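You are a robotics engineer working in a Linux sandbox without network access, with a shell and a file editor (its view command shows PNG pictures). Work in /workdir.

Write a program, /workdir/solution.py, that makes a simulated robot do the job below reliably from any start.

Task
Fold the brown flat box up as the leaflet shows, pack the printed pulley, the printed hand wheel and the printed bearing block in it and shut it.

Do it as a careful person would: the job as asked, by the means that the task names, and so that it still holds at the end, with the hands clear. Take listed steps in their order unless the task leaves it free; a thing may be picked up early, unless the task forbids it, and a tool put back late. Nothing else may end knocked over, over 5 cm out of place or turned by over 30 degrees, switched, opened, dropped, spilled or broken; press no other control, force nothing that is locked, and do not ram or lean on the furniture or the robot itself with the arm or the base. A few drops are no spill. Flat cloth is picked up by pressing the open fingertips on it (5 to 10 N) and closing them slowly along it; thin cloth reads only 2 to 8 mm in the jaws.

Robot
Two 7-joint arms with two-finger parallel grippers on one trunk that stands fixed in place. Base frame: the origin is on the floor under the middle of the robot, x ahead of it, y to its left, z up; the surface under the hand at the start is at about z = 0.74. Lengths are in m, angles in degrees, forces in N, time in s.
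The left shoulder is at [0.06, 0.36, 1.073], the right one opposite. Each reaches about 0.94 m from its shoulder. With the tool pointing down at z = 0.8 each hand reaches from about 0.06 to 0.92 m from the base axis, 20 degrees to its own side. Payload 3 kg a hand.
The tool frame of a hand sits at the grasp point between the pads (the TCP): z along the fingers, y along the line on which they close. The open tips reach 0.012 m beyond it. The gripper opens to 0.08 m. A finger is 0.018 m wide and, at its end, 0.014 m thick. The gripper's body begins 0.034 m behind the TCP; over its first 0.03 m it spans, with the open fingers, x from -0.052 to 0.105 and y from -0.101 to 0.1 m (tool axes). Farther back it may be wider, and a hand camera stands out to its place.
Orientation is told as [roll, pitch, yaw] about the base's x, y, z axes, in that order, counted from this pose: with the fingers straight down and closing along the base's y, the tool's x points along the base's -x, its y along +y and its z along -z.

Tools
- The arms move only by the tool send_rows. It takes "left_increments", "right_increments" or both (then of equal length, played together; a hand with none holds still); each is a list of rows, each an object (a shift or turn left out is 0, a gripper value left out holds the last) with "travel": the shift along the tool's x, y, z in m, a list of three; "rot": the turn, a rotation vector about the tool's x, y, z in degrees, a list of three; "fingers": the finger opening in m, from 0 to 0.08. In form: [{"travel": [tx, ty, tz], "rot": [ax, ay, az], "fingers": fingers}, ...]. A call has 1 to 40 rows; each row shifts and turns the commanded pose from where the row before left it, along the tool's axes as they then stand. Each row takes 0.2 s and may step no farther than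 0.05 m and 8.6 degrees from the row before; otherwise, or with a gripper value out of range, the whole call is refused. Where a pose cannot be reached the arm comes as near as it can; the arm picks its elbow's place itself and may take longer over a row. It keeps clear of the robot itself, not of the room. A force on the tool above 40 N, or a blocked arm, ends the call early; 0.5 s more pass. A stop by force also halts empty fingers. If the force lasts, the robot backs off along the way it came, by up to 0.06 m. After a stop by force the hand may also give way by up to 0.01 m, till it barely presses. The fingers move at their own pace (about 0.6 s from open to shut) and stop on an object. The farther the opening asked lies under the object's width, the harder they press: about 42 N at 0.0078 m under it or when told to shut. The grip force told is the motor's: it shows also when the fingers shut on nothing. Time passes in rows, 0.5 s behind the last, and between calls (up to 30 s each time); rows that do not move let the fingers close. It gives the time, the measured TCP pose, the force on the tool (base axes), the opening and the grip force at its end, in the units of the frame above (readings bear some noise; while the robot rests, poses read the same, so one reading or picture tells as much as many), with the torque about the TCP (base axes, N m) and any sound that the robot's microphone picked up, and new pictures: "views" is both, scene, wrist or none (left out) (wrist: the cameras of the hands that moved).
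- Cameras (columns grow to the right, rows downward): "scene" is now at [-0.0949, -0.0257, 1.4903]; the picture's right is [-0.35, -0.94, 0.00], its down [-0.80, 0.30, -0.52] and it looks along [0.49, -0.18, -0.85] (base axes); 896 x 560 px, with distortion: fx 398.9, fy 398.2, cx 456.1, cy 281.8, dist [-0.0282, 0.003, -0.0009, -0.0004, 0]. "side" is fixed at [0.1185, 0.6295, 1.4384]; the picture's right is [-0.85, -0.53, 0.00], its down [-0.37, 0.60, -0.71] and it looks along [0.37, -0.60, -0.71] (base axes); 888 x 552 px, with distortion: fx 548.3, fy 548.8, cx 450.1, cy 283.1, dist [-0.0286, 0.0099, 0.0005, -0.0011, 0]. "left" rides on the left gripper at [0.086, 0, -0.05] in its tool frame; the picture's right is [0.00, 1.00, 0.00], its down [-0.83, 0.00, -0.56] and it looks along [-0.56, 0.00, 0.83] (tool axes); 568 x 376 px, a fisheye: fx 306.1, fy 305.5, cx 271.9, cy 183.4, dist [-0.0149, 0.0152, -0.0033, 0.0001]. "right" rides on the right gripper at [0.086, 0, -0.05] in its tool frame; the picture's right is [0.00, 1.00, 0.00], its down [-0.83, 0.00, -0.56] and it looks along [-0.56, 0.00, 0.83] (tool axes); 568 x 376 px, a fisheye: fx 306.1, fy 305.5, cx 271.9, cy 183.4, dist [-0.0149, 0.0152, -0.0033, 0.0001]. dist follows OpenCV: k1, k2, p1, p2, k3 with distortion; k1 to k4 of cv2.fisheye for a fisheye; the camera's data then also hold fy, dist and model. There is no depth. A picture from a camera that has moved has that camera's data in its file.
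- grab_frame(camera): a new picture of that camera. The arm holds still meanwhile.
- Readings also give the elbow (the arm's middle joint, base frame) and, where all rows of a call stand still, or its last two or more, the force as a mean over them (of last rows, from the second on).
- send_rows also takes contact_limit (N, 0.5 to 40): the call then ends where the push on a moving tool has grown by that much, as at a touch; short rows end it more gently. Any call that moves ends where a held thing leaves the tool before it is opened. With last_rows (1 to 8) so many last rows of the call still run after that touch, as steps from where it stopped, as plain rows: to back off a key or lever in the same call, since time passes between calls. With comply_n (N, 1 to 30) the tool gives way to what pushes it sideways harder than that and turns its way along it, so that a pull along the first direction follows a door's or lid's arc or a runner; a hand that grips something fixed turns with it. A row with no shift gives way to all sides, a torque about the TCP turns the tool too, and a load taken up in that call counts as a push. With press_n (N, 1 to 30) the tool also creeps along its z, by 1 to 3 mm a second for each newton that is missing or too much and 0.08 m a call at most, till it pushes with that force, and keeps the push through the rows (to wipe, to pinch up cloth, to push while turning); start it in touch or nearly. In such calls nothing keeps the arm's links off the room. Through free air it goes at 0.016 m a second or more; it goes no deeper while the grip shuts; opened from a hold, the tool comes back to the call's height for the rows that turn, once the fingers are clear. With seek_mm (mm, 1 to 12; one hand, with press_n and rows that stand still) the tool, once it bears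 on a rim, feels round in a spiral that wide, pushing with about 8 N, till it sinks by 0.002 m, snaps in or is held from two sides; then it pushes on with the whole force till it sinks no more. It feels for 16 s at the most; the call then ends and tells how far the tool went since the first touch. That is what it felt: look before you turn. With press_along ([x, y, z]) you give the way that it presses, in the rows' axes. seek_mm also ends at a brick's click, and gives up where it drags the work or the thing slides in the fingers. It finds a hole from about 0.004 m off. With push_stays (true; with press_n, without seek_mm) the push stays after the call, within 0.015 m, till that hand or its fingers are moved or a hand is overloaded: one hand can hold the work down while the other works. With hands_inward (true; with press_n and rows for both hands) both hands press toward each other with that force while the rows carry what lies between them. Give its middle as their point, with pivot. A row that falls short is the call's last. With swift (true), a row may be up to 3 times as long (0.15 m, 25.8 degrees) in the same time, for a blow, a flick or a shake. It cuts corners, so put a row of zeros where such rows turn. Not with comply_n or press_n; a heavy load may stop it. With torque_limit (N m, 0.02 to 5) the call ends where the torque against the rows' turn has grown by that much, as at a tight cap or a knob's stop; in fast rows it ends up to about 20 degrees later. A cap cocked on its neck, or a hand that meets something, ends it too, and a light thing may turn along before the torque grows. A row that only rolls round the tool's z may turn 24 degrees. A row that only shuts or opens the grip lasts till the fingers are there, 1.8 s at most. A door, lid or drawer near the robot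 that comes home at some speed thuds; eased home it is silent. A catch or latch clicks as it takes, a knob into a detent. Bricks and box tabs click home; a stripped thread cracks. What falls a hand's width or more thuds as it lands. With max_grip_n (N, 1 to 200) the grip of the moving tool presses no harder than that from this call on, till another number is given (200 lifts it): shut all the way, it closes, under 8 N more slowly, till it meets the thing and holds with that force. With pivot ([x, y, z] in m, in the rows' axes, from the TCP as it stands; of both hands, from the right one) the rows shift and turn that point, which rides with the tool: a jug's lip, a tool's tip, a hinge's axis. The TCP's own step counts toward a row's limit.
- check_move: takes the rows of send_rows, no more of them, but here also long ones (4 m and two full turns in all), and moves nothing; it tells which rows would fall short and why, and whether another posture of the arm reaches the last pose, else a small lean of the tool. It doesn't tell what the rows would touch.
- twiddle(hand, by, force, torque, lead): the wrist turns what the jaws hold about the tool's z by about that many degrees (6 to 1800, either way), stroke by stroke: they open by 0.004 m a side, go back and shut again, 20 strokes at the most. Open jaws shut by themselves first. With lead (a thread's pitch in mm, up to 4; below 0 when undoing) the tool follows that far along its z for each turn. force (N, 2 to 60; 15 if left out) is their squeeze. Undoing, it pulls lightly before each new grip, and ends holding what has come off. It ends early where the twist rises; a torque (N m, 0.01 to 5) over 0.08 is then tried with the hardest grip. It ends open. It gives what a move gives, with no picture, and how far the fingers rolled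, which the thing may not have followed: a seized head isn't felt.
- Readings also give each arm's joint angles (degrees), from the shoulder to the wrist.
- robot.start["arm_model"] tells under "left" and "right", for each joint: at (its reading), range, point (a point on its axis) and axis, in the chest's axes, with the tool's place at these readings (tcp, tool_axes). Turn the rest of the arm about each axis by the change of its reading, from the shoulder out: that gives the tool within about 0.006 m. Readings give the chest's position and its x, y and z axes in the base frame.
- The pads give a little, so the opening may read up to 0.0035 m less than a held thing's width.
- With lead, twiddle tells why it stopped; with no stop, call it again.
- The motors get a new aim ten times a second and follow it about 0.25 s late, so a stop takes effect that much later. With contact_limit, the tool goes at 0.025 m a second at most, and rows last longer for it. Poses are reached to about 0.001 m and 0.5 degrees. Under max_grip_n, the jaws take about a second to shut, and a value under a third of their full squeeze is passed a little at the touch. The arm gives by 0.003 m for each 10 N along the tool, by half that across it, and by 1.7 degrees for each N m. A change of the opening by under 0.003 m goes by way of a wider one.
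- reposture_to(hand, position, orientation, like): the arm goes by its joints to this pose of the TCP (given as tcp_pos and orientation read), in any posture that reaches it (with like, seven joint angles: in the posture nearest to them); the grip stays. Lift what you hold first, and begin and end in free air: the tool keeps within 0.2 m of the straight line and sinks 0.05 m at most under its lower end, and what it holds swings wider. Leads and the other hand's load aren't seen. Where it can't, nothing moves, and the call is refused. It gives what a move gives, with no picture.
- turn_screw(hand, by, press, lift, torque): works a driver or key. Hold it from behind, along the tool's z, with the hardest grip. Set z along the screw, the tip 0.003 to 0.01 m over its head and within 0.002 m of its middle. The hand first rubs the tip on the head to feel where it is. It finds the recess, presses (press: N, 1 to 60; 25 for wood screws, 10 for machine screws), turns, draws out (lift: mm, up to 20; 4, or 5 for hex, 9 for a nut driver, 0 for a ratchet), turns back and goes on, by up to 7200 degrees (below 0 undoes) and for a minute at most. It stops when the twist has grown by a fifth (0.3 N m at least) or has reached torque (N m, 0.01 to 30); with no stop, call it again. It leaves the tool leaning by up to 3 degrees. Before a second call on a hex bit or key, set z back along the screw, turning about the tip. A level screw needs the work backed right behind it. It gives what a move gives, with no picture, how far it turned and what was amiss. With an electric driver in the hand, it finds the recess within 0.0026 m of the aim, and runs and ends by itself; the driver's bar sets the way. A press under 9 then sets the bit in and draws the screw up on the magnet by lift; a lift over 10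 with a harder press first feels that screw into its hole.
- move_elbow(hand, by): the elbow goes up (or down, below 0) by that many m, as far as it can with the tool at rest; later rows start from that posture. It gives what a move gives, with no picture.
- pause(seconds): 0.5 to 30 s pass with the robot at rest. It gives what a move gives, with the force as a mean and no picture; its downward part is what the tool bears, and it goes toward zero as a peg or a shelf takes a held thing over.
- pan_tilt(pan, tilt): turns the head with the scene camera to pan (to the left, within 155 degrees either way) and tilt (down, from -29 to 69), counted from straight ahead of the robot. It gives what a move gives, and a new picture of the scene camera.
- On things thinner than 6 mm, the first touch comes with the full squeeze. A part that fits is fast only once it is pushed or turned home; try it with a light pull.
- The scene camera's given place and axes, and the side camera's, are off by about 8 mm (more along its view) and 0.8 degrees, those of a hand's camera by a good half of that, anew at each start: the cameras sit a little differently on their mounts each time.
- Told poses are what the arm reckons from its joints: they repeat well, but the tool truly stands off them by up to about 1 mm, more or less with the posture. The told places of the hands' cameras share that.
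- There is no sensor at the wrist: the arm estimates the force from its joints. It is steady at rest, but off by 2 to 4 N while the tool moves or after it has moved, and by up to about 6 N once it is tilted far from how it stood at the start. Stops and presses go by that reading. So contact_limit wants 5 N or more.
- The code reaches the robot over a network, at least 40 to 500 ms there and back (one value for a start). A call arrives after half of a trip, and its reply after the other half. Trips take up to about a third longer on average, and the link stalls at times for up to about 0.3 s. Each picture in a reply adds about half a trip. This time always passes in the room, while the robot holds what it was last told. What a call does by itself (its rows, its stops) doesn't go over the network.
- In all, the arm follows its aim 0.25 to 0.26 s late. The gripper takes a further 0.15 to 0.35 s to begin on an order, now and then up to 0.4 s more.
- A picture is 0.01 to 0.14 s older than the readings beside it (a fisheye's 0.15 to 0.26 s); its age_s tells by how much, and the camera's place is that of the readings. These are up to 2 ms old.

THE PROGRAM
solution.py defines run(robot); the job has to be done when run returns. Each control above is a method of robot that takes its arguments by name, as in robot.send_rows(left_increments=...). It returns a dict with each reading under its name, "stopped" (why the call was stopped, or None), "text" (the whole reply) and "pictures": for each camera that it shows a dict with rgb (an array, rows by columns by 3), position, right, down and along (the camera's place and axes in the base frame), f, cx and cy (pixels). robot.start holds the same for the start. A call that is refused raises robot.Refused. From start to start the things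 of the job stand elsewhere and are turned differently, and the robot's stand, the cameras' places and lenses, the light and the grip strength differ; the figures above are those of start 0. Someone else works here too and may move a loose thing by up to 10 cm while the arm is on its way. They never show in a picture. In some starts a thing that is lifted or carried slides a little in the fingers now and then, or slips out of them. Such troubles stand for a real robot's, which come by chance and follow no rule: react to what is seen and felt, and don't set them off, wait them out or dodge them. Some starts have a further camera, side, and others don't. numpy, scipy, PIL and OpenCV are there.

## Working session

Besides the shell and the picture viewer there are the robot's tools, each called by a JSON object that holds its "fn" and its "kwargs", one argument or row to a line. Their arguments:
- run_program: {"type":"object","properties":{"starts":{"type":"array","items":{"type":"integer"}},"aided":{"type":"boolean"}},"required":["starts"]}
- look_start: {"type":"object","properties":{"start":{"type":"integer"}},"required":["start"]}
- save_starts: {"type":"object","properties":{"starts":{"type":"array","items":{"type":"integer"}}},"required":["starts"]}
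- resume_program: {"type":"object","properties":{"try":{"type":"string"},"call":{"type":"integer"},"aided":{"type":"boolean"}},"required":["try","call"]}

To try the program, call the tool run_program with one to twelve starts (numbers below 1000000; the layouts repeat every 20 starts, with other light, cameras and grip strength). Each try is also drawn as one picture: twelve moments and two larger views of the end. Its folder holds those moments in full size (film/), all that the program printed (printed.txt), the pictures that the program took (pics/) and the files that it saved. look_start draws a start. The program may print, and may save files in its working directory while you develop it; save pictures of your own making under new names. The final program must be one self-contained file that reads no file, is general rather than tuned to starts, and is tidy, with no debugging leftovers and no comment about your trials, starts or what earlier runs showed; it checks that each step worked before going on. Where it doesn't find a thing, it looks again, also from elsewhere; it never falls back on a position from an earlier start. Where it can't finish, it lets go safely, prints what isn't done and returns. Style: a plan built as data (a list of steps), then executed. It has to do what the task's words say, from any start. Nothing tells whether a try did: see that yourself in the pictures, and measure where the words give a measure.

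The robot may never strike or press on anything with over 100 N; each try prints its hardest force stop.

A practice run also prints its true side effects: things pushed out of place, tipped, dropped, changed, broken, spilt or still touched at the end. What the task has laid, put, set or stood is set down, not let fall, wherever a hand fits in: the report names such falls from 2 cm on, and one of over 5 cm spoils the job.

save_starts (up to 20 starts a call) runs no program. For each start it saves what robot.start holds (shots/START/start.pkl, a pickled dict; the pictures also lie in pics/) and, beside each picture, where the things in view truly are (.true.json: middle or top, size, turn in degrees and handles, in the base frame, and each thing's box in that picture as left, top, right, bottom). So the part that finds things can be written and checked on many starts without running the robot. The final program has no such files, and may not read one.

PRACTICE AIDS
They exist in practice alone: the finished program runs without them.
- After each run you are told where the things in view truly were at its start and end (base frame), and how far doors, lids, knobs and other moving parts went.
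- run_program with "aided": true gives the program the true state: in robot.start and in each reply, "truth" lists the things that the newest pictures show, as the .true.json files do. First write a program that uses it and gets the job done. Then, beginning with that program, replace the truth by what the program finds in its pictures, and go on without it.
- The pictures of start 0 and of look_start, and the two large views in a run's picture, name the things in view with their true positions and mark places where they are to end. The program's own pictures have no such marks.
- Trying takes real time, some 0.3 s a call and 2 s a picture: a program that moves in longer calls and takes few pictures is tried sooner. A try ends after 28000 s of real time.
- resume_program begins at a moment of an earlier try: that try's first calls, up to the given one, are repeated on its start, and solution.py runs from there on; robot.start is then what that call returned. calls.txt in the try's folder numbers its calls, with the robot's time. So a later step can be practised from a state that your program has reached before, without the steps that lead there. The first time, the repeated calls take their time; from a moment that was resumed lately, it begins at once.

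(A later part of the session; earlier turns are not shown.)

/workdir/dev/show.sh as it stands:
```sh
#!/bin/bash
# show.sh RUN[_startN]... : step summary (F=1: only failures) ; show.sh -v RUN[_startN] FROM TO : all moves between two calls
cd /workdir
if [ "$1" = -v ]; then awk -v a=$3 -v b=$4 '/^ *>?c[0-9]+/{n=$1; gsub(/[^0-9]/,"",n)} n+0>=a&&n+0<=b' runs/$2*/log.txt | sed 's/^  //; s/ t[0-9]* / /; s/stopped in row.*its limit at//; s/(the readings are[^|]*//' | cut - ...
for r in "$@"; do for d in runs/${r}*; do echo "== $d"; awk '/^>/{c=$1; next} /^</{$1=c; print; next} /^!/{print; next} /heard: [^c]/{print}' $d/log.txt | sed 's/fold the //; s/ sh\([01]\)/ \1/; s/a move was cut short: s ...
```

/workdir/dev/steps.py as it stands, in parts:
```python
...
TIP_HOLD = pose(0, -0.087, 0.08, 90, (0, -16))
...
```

```bash
cd /workdir; ls pics | head -40
```

```text
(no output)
```

```bash
cd /workdir
ls runs/062_start101 | head -20; ls runs/*/*leaf* 2>/dev/null | head; ls dev/*.png; ls /tmp/*.png | head -30
```

```text
calls.txt
film
film.png
log.txt
pics
printed.txt
solution.py
state.jsonl
text.txt
v280_scene.pkl
v280_scene.png
v282_scene.pkl
v282_scene.png
v289_scene.pkl
v289_scene.png
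v292_right.pkl
v292_right.png
v294_scene.pkl
v294_scene.png
v296_scene.pkl
runs/002_start0/leaf0.pkl
runs/002_start0/leaf1.pkl
runs/002_start0/leaf2.pkl
runs/002_start0/leaf3.pkl
runs/002_start0/leaf4.pkl
runs/002_start0/leaf5.pkl
runs/002_start0/leaf6.pkl
dev/m0.png
dev/m1.png
/tmp/a.png
/tmp/l0.png
/tmp/l1.png
/tmp/l2.png
/tmp/l3.png
/tmp/l4.png
/tmp/l5.png
/tmp/l6.png
/tmp/leaf.png
/tmp/m.png
/tmp/o0.png
/tmp/o1.png
/tmp/o2.png
```

View /tmp/leaf.png

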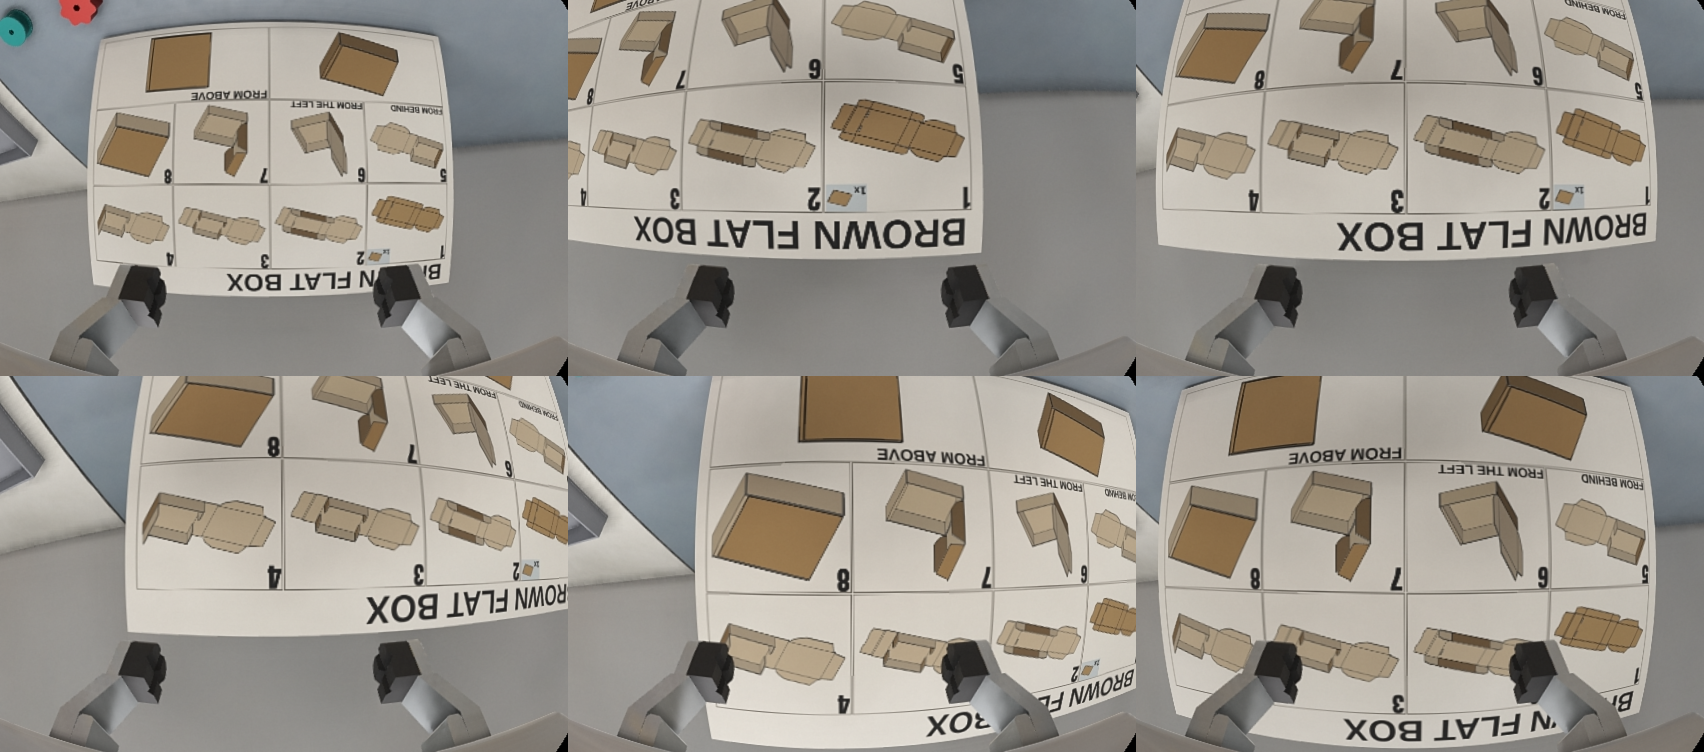

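```bash
cd /workdir && sed -n '/def fold_far_wing/,/def tuck_flap/p' dev/steps_v8.py; sed -n '/^def crowding/,$p' dev/steps_v8.py | sed -n '1,60p'; diff <(sed -n '/^STAGES/,/^class Job/p' dev/steps_v8.py) <(sed -n '/^STAGES/,/^class Job/p' dev/steps.py); grep -n "opening() >" dev/steps_v8.py
```

```text
    def fold_far_wing(self):
        hold, wing = pose(-0.018, 0.205, 0.03, 90, (-18, -8)), Panel((WING_X, 0.276), (1, 0), WING_L, -90)
        self.approach(right=hold, left=changed(wing.finger(WING_L + 0.006, 0.1), y=0.33))
        self.pin('right', hold, (5, 0))
        if self.angles.get('far wing', 0) < 25:
            self.start_panel('left', wing, 156, 0.034, (0, 14), hold=6)
        else:
            self.finish_panel('left', wing, 160, 0.034, (0, 14))

    def fold_near_wing(self):
        near, wide = pose(0.014, 0.285, 0.03, 0, (14, 18)), pose(0.03, 0.302, 0.03, 0, (14, 18))
        wing, flat = Panel((-WING_X, 0.212), (-1, 0), WING_L, 90), self.angles.get('near wing', 0) < 25
        self.approach(left=near if flat else wide, right=changed(wing.finger(WING_L + 0.006, 0.1), y=0.18))
        if flat:
            self.pin('left', near, (-5, 0))
            self.start_panel('right', wing, 68, 0.03)
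            self.go(left=[changed(near, z=0.015), changed(wide, z=0.015)], step=0.015)
        self.pin('left', wide, (-3, 0), 28)
        self.finish_panel('right', wing, 162, 0.035, (0, -18))

    def fold_flap(self):
        """Folds the flap only so far that it keeps some spring, with which it holds the lid shut."""
        hold = pose(0.025, 0.207, 0.03, 90, (0, -5))
        lifted, pushed = Panel((-0.028, FLAP_Y), (0, 1), FLAP_L, 0), Panel((0, FLAP_Y), (0, 1), FLAP_L, -90, FINGER_X)
        flat = self.angles.get('flap', 0) < 25
        start = (lifted if flat else pushed).finger(FLAP_L + 0.008, 0.06)
        self.approach(right=hold, left=start)
        self.pin('right', hold, (0, 4))
        if flat:
            floor = self.feel_floor('left', lifted)
            self.lift_panel('left', lifted, floor)
            self.go(left=[changed(start, y=start[1] + 0.02, z=0.1), pushed.finger(FLAP_L + 0.02, 0.1), pushed.finger(FLAP_L + 0.008, 0.03)])
            self.sweep_panel('left', pushed, floor + 0.001, 114, 0.032, (0, 20))
        else:
            self.finish_panel('left', pushed, 116, 0.032, (0, 20))

    def opening(self):
        return 180 - self.angles.get('back', 0) - self.angles.get('lid', 0)

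    def shut(self):
        """Shuts the lid from as far open as it stands, with the box held down by its front wall."""
        opening, hold = self.opening(), pose(0, -0.0845, 0.08, 90, (0, -35))
        if opening > 168:
            self.repack()
        self.approach(right=hold if opening > 40 else changed(hold, y=-0.15),
                      left=self.flap_grip(0, 0.036, 0.065) if opening > 168 else raised(leaner(FLAP_Y + 0.01, 0.06, 32), 0.07))
        if opening > 40:
            self.pin('right', hold, (0, 2), 23, WALL + 0.003, 0.003)
        if opening > 168:
            self.raise_lid()
        if opening > 40 and self.angles.get('lid', 0) > 30:
            self.prop_back()
        else:
            self.lean_lid()
        self.tuck_flap()

    def flap_grip(self, a, jaws, up=0.022):
        """The hand on the flap, so far from its crease, while the lid is raised by this angle."""
        lean = 90 - self.angles['flap'] - 0.72 * a
        return pose(0, END_Y + LID_REACH * cosd(a) + up * sind(lean), CARD / 2 + LID_REACH * sind(a) + up * cosd(lean), 0, (0, lean), jaws)

    def raise_lid(self):
        """Takes the flap and swings the back wall up until it keeps an angle."""
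        grip = self.flap_grip
        self.arms.settle('left')
        self.go(left=[grip(0, 0.036)], step=0.02)
        self.grip_card('left', grip(0, 0))
        for top in (18, 36, 54, 72):
            self.go(left=[grip(top - a, 0) for a in (12, 6, 0)], step=0.015)
            if self.felt('right')[2] < 10 or self.reached('right')[2] < WALL:
                self.go(left=[grip(a, 0) for a in range(top, -1, -6)], step=0.015)
                raise Trouble('the box has slipped from under the hand')
        self.arms.pause(3)
        self.go(left=[grip(a, 0) for a in np.linspace(72, 26, 5)[1:]], step=0.025)
        self.go(left=[grip(26, 0.036)])
        self.go(left=[grip(26, 0.036, 0.065)])

    def lean_lid(self):
        """Pushes the lid from behind until the back wall stands and the lid leans over the box."""
        def swing(a, jaws):
            return leaner(END_Y + LID_REACH * cosd(a), LID_REACH * sind(a) - np.interp(a, [50, 90], [0.008, 0.03]),
                          np.interp(a, [40, 90], [32, 42]), jaws)

        behind = leaner(FLAP_Y + 0.01, 0.06, 32)
        self.go(left=[changed(behind, z=self.at('left')[2]), behind])
        self.go(left=[swing(a, 0) for a in (18, 24, 30, 36, 43, 50, 60)], step=0.012)
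        self.go(left=[swing(60, jaws) for jaws in np.arange(0.01, 0.081, 0.01)] + [swing(a, 0.08) for a in (70, 80, 90)], step=0.012)
        self.go(left=[leaner(END_Y - r * cosd(a) + CARD / 2 * sind(a), WALL + r * sind(a) + CARD / 2 * cosd(a), 44, 0.08)
                      for a, r in ((80, 0.13), (70, 0.115), (60, 0.1), (50, 0.09), (45, 0.085))], step=0.008)
        self.go(left=[astride(40)], step=0.005)

    def prop_back(self):
        """Stands the back wall up under a lid that is creased already, and swings the other finger over the lid."""
        self.go(left=[propper(0.28, 0.07, -90), propper(0.22, 0.026, -90)])
        arc = [(END_Y + CARD / 2 + 0.038 * cosd(a), 0.038 * sind(a)) for a in (40, 55, 70, 86)]
        self.go(left=[propper(*spot, -90) for spot in arc], step=0.006)
        self.go(left=[propper(*arc[-1], turn) for turn in range(-80, 1, 10)] + [astride(40)], step=0.005, turn=4)

    def tuck_flap(self):
def crowding(xy):
    """How far a part at these places in the box's frame reaches into the room that the folding needs."""
    x, y = np.moveaxis(xy, -1, 0)
    return np.maximum(0, y + np.interp(np.abs(x), [0.05, 0.07, 0.115, 0.135, 0.17, 0.2], [0.28, 0.24, 0.24, 0.18, 0.18, -1]))


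def roller(y, z, lean=0, jaws=0.0):
    """The hand at the front wall, with the lower edge of its inner pad at y, z."""
    return pose(0, y - jaws / 2 * cosd(lean), z - jaws / 2 * sind(lean), 0, (0, -lean), jaws)


def pusher(a, floor=0.0, shift=0.0, jaws=0.0):
    """The hand under the front wall's rim while the wall rises to this angle."""
    r, lean = shift + np.interp(a, [0, 20, 45, 60, 100], [0.105, 0.101, 0.095, 0.092, 0.089]), np.interp(a, [30, 90], [0, 25])
    return roller(-END_Y - r * cosd(a) - FINGER_Y * cosd(lean), floor + r * sind(a) - FINGER_Y * sind(lean), lean, jaws)


def leaner(y, z, lean, jaws=0.0):
    """The hand behind the lid, with the lower outer edge of its foremost finger at y, z."""
    span = FINGER_Y + jaws / 2
    return pose(0, y + span * cosd(lean), z - span * sind(lean), 0, (0, lean), jaws)


def tucker(y, z):
    """The hand before the front wall, with the foremost edge of its shut fingers at y, z."""
    lean = 20
    return pose(0, y - FINGER_X * cosd(lean), z - FINGER_X * sind(lean), 90, (0, -lean))


def propper(y, z, turn):
    """The open hand behind the back wall, turned aside about its lower finger, whose foremost corner is at y, z."""
    p = pose(FINGER_X, y, z, turn, turn2(turn) @ (0, 44 + turn / 4) - (0, turn / 4.5), 0.08)
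    return p - np.r_[axes_of(p) @ (-FINGER_X, 0.04, 0), 0, 0, 0, 0]


def astride(a):
    """The open hand with one finger behind the back wall and the other on the lid, which stands open by this angle.

    That finger slides back on the lid at first, so that the box does not creep forward."""
    r = np.interp(a, [-2, 8, 19, 40], [0.077, 0.067, 0.065, 0.072])
    y, z = END_Y - r * cosd(a) + CARD / 2 * sind(a), WALL + r * sind(a) + CARD / 2 * cosd(a)
    lean = np.degrees(np.arccos((END_Y + CARD / 2 - y) / 0.08))
    return pose(0, y + 0.04 * cosd(lean), z - 0.04 * sind(lean), 0, (0, lean), 0.08)
2a3
>           'back': Stage((0.47, 0.08), (0.45, 0.02), (0.5, 0.12), 4, [(-0.075, -0.1, 0.12, 0.33)]),
8a10,11
> FRONT_HOLD = pose(0, -0.0845, 0.08, 90, (0, -35))
> TIP_HOLD = pose(0, -0.087, 0.08, 90, (0, -16))
345:        if self.goals and not self.lies_at(self.goals[-1], self.stage, 2) and self.opening() > 120:
```

```bash
cd /workdir && cat dev/layouts.txt | cut -c1-220; for s in 220 222 236; do W=175 dev/show.sh 059_start$s 2>/dev/null | head -3; done; ls runs/057_start101/log.txt; n=$(grep -n "shut the lid" runs/057_start101/log.txt | head -1 | cut -d: -f1); sed -n "$n,+45p" runs/057_start101/log.txt | cut -c1-190
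```

```text
LAYOUTS={0: [0.352, 0.003], 1: [0.525, 0.082], 2: [0.466, 0.125], 3: [0.401, 0.124], 4: [0.518, 0.104], 5: [0.555, 0.124], 6: [0.473, 0.158], 7: [0.398, 0.258], 8: [0.474, 0.153], 9: [0.425, 0.117], 10: [0.456, 0.218], 1
== runs/059_start220
== runs/059_start222
== runs/059_start236
runs/057_start101/log.txt
>c471 t938 raise the back wall and shut the lid J1 [-67 -2]
  c472 t940 rest L[81.5 569.4 220.6] e[-0.0 -0.3 0.6] F[-0 1 2]  | box=[-0 -0 1] y-0 t0
  c475 t946 view R[26.3 -0.7 180.0] e[-0.7 -0.6 -0.0] F[1 -1 0] w80.0  | box=[0 0 1] y-0 t0
  c478 t951 rest R[79.5 -230.2 220.6] e[-0.8 -0.6 0.6] F[1 -1 -1]  | 
  c479 t954 shut R[-1.3 -85.4 79.9] e[-1.3 -0.9 -0.1] F[1 -2 2] L[0.2 341.2 62.1] e[0.2 -0.7 1.2] F[1 -0 3] w36.0  | 
  c481 t956 pin R[0.5 -84.1 64.3] e[0.5 0.4 0.6] F[1 -3 3]  | 
  c482 t957 pin R[0.1 -84.8 58.8] e[2.8 0.6 7.8] F[3 -1 25]  | 
  c483 t958 pin R[0.0 -84.5 58.8] e[1.9 -0.4 7.7] F[1 -2 26]  | 
  c484 t960 raise_lid L[-0.1 324.2 21.9] e[-0.1 -0.3 0.3] F[-0 -2 1] w36.0  | 
  c485 t961 grip_card L[-0.3 324.9 22.4] e[-0.3 0.4 0.8] F[-1 1 1] w2.5/39  | box=[0 -1 1] y-0 t0 flap=66
  c486 t963 raise_lid L[-0.1 309.4 92.6] e[-0.1 0.5 0.3] F[-1 2 1] w2.5/39  | box=[0 -1 1] y-0 t1 flap=60 lid=9
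  c487 t965 raise_lid L[-0.2 271.6 155.7] e[-0.2 -0.5 0.5] F[1 3 2] w2.5/39  | flap=54 lid=15
  c488 t967 raise_lid L[-0.1 218.1 204.2] e[-0.1 0.5 0.2] F[-3 3 3] w2.5/40  | flap=48
  c489 t969 raise_lid L[0.7 150.5 234.9] e[0.7 0.0 0.9] F[-3 2 2] w2.5/39  | box=[1 0 1] y-0 t0 flap=43 lid=12
  c490 t973 pause  | box=[0 0 1] y-0 t0 lid=11
  c491 t975 raise_lid L[0.6 295.0 122.4] e[0.6 0.0 0.7] F[-1 2 4] w2.5/39  | box=[0 0 0] y-0 t0 flap=59 lid=0
  c492 t977 raise_lid L[0.4 294.8 121.9] e[0.4 -0.2 0.3] F[-1 -1 3] w35.7  | 
  c493 t978 raise_lid L[-0.5 298.0 165.5] e[-0.5 -0.8 1.1] F[1 -0 -0] w35.7  | 
  c494 t980 lean_lid L[-0.1 335.9 53.7] e[-0.1 -1.3 0.8] F[-1 -1 3]  | flap=61 lid=-1
  c495 t984 lean_lid L[0.1 213.6 173.5] e[0.1 -1.0 0.9] F[0 1 1]  | flap=65 lid=6
  c496 t989 lean_lid L[0.6 131.4 159.5] e[0.6 0.0 1.2] F[0 -0 1] w79.7  | box=[0 0 1] y-0 t0 lid=9
  c497 t993 lean_lid L[0.9 70.4 77.5] e[0.9 -0.6 1.0] F[-1 1 4] w80.0  | Lbe=90 Rbe=90 box=[0 0 0] y-0 t0 bw=90 fw=90 lid=44
  c498 t994 lean_lid L[1.4 65.5 73.0] e[1.4 0.2 1.8] F[-1 2 4] w80.0  | lid=48
  c499 t996 tuck_flap R[-1.7 -83.5 61.2] e[0.2 0.6 0.2] F[2 -1 2]  | box=[0 -1 0] y-0 t0 fw=89
  c500 t998 tuck_flap R[0.0 -158.3 91.5] e[0.0 0.2 -0.4] F[0 -1 0]  | box=[0 -2 0] y-0 t0
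  c501 t1001 tuck_flap L[1.2 61.2 50.1] e[1.6 -0.8 1.1] F[-2 -0 3] w79.7  | box=[0 -3 0] y-0 t0 lid=70
  c502 t1002 tuck_flap R[-0.4 -126.0 96.5] e[-0.4 0.5 0.6] F[1 -3 0]  | 
  c503 t1008 tuck_flap R[-0.1 -86.7 62.4] e[-0.1 -0.2 0.5] F[-0 -5 0]  | flap=103 lid=69
  c504 t1009 tuck_flap L[1.5 60.0 45.5] e[2.1 -0.5 2.2] F[-1 1 4] w79.7  | box=[1 -4 0] y-0 t0 bw=90 flap=111 lid=77
  c505 t1010 tuck_flap L[1.2 59.3 42.0] e[1.8 -0.3 1.9] F[0 2 5] w79.7 R[0.8 -92.2 62.5] e[0.8 -0.7 0.6] F[-1 -3 1]  | box=[1 -5 0] y-0 t0 bw=87 flap=92 lid=85
  c506 t1012 tuck_flap R[0.3 -143.2 62.7] e[0.3 0.3 0.8] F[1 -0 1]  | 
  c507 t1017 tuck_flap L[1.7 53.2 43.7] e[2.4 -1.1 2.4] F[-2 1 5] w79.7  | Lbe=91 Rbe=92 box=[1 -6 0] y-0 t0 bw=89 flap=87 lid=93
  c508 t1024 pause  | 
  c509 t1026 tuck_flap L[0.5 53.1 54.9] e[1.2 -1.2 1.6] F[-0 -0 3] w79.7  | Lbe=90 Rbe=90 bw=88 flap=86 lid=94
  c510 t1028 tuck_flap L[0.1 53.1 134.4] e[0.8 -1.2 1.1] F[-1 1 0] w79.7  | 
  c511 t1032 rest L[80.4 569.9 219.2] e[-0.2 -0.4 -0.8] F[0 -0 2] R[79.8 -230.0 221.3] e[-0.5 -0.4 1.3] F[1 -1 -1]  | 
< ok raise the back wall and shut the lid sh0.93 (0.471 -0.074 -0) err[0 -2] 0.1 top=77/89 Lw=109/92 lid=88/94
! The box is folded, packed and shut.
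```

```bash
cd /workdir && cp dev/steps.py dev/steps_N.py && cp dev/plan.py dev/plan_N.py && diff dev/core.py dev/core_v8.py; diff dev/vision.py dev/vision_v8.py; diff dev/steps_v8.py dev/steps.py | head -90; cat dev/plan_v8.py | head -22; sed -n '/^def recognise/,/^class /p' dev/vision.py
```

```text
5a6
> LID_CLEAR = 0.22            # and at this one over the lid, when it leans back
29c30
<         self.robot, self.arms, self.box, self.gripper = robot, Arms(robot), Frame(0, 0, 0), None
---
>         self.robot, self.arms, self.box, self.gripper, self.clear = robot, Arms(robot), Frame(0, 0, 0), None, CLEAR
64c65
<     def over(self, hand, goal, height=CLEAR):
---
>     def over(self, hand, goal, height=None):
66c67
<         now, top = self.at(hand), max(height, goal[2])
---
>         now, top = self.at(hand), max(height or self.clear, goal[2])
74c75
<     def rest(self, *hands):
---
>     def rest(self, *hands, height=None):
76c77
<         ways = {hand: [changed(self.at(hand), z=max(CLEAR, self.at(hand)[2])), self.box.into(REST[hand])]
---
>         ways = {hand: [changed(self.at(hand), z=max(height or self.clear, self.at(hand)[2])), self.box.into(REST[hand])]
235c236,237
<         goal = pose(*(tips + 0.45 * back), TABLE_Z + VIEW_HEIGHT, yaw, VIEW_LEAN * ahead + 110 * back, 0.08)
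---
>         lid = np.clip((self.box.local(target)[1] - END_Y) * np.tan(np.radians(self.angles.get('back', 0))), 0, 0.16)
>         goal = pose(*(tips + 0.45 * back), TABLE_Z + VIEW_HEIGHT + lid, yaw, VIEW_LEAN * ahead + 110 * back, 0.08)
300,301c302,304
<         self.look([{name: a} for a in sorted(range(0, 111, 10), key=lambda a: abs(a - usual))],
<                   at=np.mean(PANELS[name][3], axis=0)[1])
---
>         backs = [{'back': self.angles['back'] + change} for change in (0, -5, 5, -10)] if 'back' in self.angles else [{}]
>         self.look([{name: a, **back} for a in sorted(range(0, 111, 10), key=lambda a: abs(a - usual)) for back in backs],
>                   at=self.box.local(folded(self.box, self.angles)[name][0, :, :2].mean(axis=0))[1])
311a315
>           'back': Stage((0.47, 0.08), (0.45, 0.02), (0.5, 0.12), 4, [(-0.075, -0.1, 0.12, 0.33)]),
317a322,323
> FRONT_HOLD = pose(0, -0.0845, 0.08, 90, (0, -35))
> TIP_HOLD = pose(0, -0.087, 0.08, 90, (0, -16))
345c351
<         if self.goals and not self.lies_at(self.goals[-1], self.stage, 2) and self.opening() > 120:
---
>         if self.goals and not self.lies_at(self.goals[-1], self.stage, 2) and self.opening() > 110:
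518a525,559
>     def hold_front(self, drag):
>         self.pin('right', FRONT_HOLD, (0, drag), 23, WALL + 0.003, 0.003)
> 
>     def raise_back(self):
>         """Tips the box forward so that the other hand can take the flap; sets it down again and swings the back wall up."""
>         back, lid = self.angles.get('back', 0), self.angles.get('lid', 0)
>         self.clear, tip = LID_CLEAR, max(0, 16 - 0.6 * back - 0.5 * lid)
>         taken = np.array([back - 1, lid - 1, tip])
>         self.approach(right=TIP_HOLD, left=flap_grip(*taken, 0.06, 0.05))
>         self.pin('right', TIP_HOLD, (0, 0), 23, WALL + 0.002, 0.003)
>         pinned = self.at('right')
> 
>         def holder(a, drag):
>             y, z = (turn2(a) - np.eye(2)) @ (CARD, WALL + CARD)
>             return self.loaded('right', pinned + np.array([0, y, z, 0, 0, 0, 0]), np.array([0, -drag - 23 * sind(a), 0]))
> 
>         self.go(right=[holder(a, -2) for a in np.linspace(0, tip, 5)], step=0.0015)
>         self.go(left=[flap_grip(*taken, 0.06)], step=0.012)
>         self.grip_card('left', flap_grip(*taken))
>         way = np.linspace((*taken, -2), (max(back, 13), lid + 11, 0, 5), 15)
>         for part in (way[:5], way[5:10], way[10:]):
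>             self.go(left=[flap_grip(*p[:3]) for p in part], right=[holder(*p[2:]) for p in part])
>         for top in (28, 43, 58, 73, 88):
>             if top > back:
>                 self.go(left=[flap_grip(top - a, lid + 9) for a in (10, 5, 0)], step=0.015)
>             if self.felt('right')[2] < 10 or self.reached('right')[2] < WALL:
>                 break
>         self.go(left=[flap_grip(a, lid + 9 * (a - top / 2) / (top / 2)) for a in np.linspace(top, top / 2, 6)], step=0.025)
>         self.go(left=[flap_grip(top / 2, lid, 0, 0.06)], right=[holder(0, 0)])
>         self.go(left=[flap_grip(top / 2, lid, 0, 0.06, 0.06)], right=[changed(TIP_HOLD, z=0.065)], step=0.012)
> 
>     def back_raised(self):
>         self.look([{'back': b, 'lid': 0} for b in sorted(range(0, 61, 4), key=lambda b: abs(b - 28))], at=0.18)
>         return self.angles['back'] > 20
> 
627a669,692
>     def lid_arc(self, hand, spot):
>         """The way down to a spot of the lid, which gives way to the hand until it lies on the table."""
>         r, over = spot[1] - END_Y, CARD + corner_drop(spot) + 0.002
>         follow = np.array({'left': (0, -0.6), 'right': (0.25, -0.1)}[hand])
>         return [changed(spot, y=END_Y + r * cosd(a) - over * sind(a), z=r * sind(a) + over * cosd(a), lean=spot[4:6] + follow * a)
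>                 for a in np.linspace(self.angles['back'] + 12, 0, 8)]
> 
>     def lay_lid(self, holder, spot, drag, start, newtons=26):
>         """Lays the lid back on the table and holds it there; brings the other hand to where it starts its work."""
>         arc = self.lid_arc(holder, spot)


# ---------------------------------------------------------------- the plan

# A step's action and its check are each a method of the job, followed by its arguments.
Step = namedtuple('Step', 'name action check')
PLAN = [
    Step('find the flat box', (Job.survey,), (Job.found,)),
    Step('fold the near side up', (Job.fold_side, 'near'), (Job.stands, 'near side', 86, 76)),
    Step('make room for the far side', (Job.slide, 'side'), (Job.in_place, 'side')),
    Step('fold the far side up', (Job.fold_side, 'far'), (Job.stands, 'far side', 86, 76)),
    Step('make room for the ears', (Job.slide, 'ears'), (Job.in_place, 'ears')),
    *[Step(f'fold the {where} {end} ear in', (Job.fold_ear, where, end), (Job.stands, f'{where} {end} ear', 88, 65))
      for end in ALONG for where in ACROSS],
    Step('raise the front wall', (Job.raise_front,), (Job.front_raised,)),
    Step('roll the front wall over and lock it', (Job.roll_front,), (Job.front_locked,)),
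    *[Step(f'pack the {name}', (Job.pack, name), (Job.packed, name)) for name in PARTS],
    Step('make room for the wings', (Job.slide, 'wings'), (Job.in_place, 'wings')),
    Step('fold the far wing in', (Job.fold_far_wing,), (Job.stands, 'far wing', 92, 83)),
    Step('fold the near wing in', (Job.fold_near_wing,), (Job.stands, 'near wing', 92, 83)),
    Step('make room for the lid', (Job.slide, 'lid'), (Job.in_place, 'lid')),
    Step('fold the flap in', (Job.fold_flap,), (Job.stands, 'flap', 64, 52)),
def recognise(pictures, box, angles, shapes):
    """Chooses among the shapes and fits the box, from a place that is nearly right; gives what `fit_box` gives."""
    for searches in ((0.012, 0.006), (0.012, 0.006, 0.003, 0.003)):
        shape = best_shape(pictures, box, angles, shapes)
        loose = {**{name: 3 for name, angle in angles.items() if angle}, **dict.fromkeys(shape, 12)}
        box, bent, share = fit_box(pictures, box, {**angles, **shape}, loose, searches=searches)
    return box, bent, share


# ---------------------------------------------------------------- the table and the parts

Part = namedtuple('Part', 'colour length width place')
PARTS = {'pulley': Part('teal', 0.048, 0.048, (-0.04, 0.026)),
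         'hand wheel': Part('red', 0.05, 0.05, (0.04, 0.026)),
         'bearing block': Part('yellow', 0.064, 0.036, (0.0, -0.028))}
PART_H = 0.02
CIRCLE = np.array([(cosd(a), sind(a)) for a in range(0, 360, 30)])
ROOM = Grid((-0.05, -0.7), (1.15, 0.9), 0.004)


def patches(mask):
    """The convex outlines of the patches in a mask."""
    mask = cv2.morphologyEx((mask > 0.5).astype(np.uint8), cv2.MORPH_CLOSE, np.ones((3, 3), np.uint8))
    return [cv2.convexHull(c) for c in cv2.findContours(mask, cv2.RETR_EXTERNAL, cv2.CHAIN_APPROX_SIMPLE)[0]]


def find_part(picture, part, grid, where=None):
    """A part's place, with x along its length: its outline is what its colour covers both at its foot and at its top."""
    shade, levels = picture.shade(part), []
    for z in (0.002, PART_H):
        level = np.zeros(grid.xy.shape[:2], np.uint8)
        for outline in patches(picture.flatten(shade, grid, z)):
            cv2.fillConvexPoly(level, outline, 1)
        levels.append(level)
    best, found = 0.8, None
    for outline in patches(levels[0] & levels[1]):
        corners = cv2.boxPoints(cv2.minAreaRect(outline))[:, ::-1] * grid.size + grid.xy[0, 0]
        short, long = sorted((corners[1] - corners[0], corners[2] - corners[1]), key=np.linalg.norm)
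        sizes = np.linalg.norm([long, short], axis=1) + grid.size
        misfit, middle = np.abs(np.log(sizes / (part.length, part.width))).max(), corners.mean(axis=0)
        if misfit < best and (where is None or ROOM.read(where, middle)):
            best, found = misfit, Frame(*middle, np.degrees(np.arctan2(long[1], long[0])))
    return found


class Table:
```

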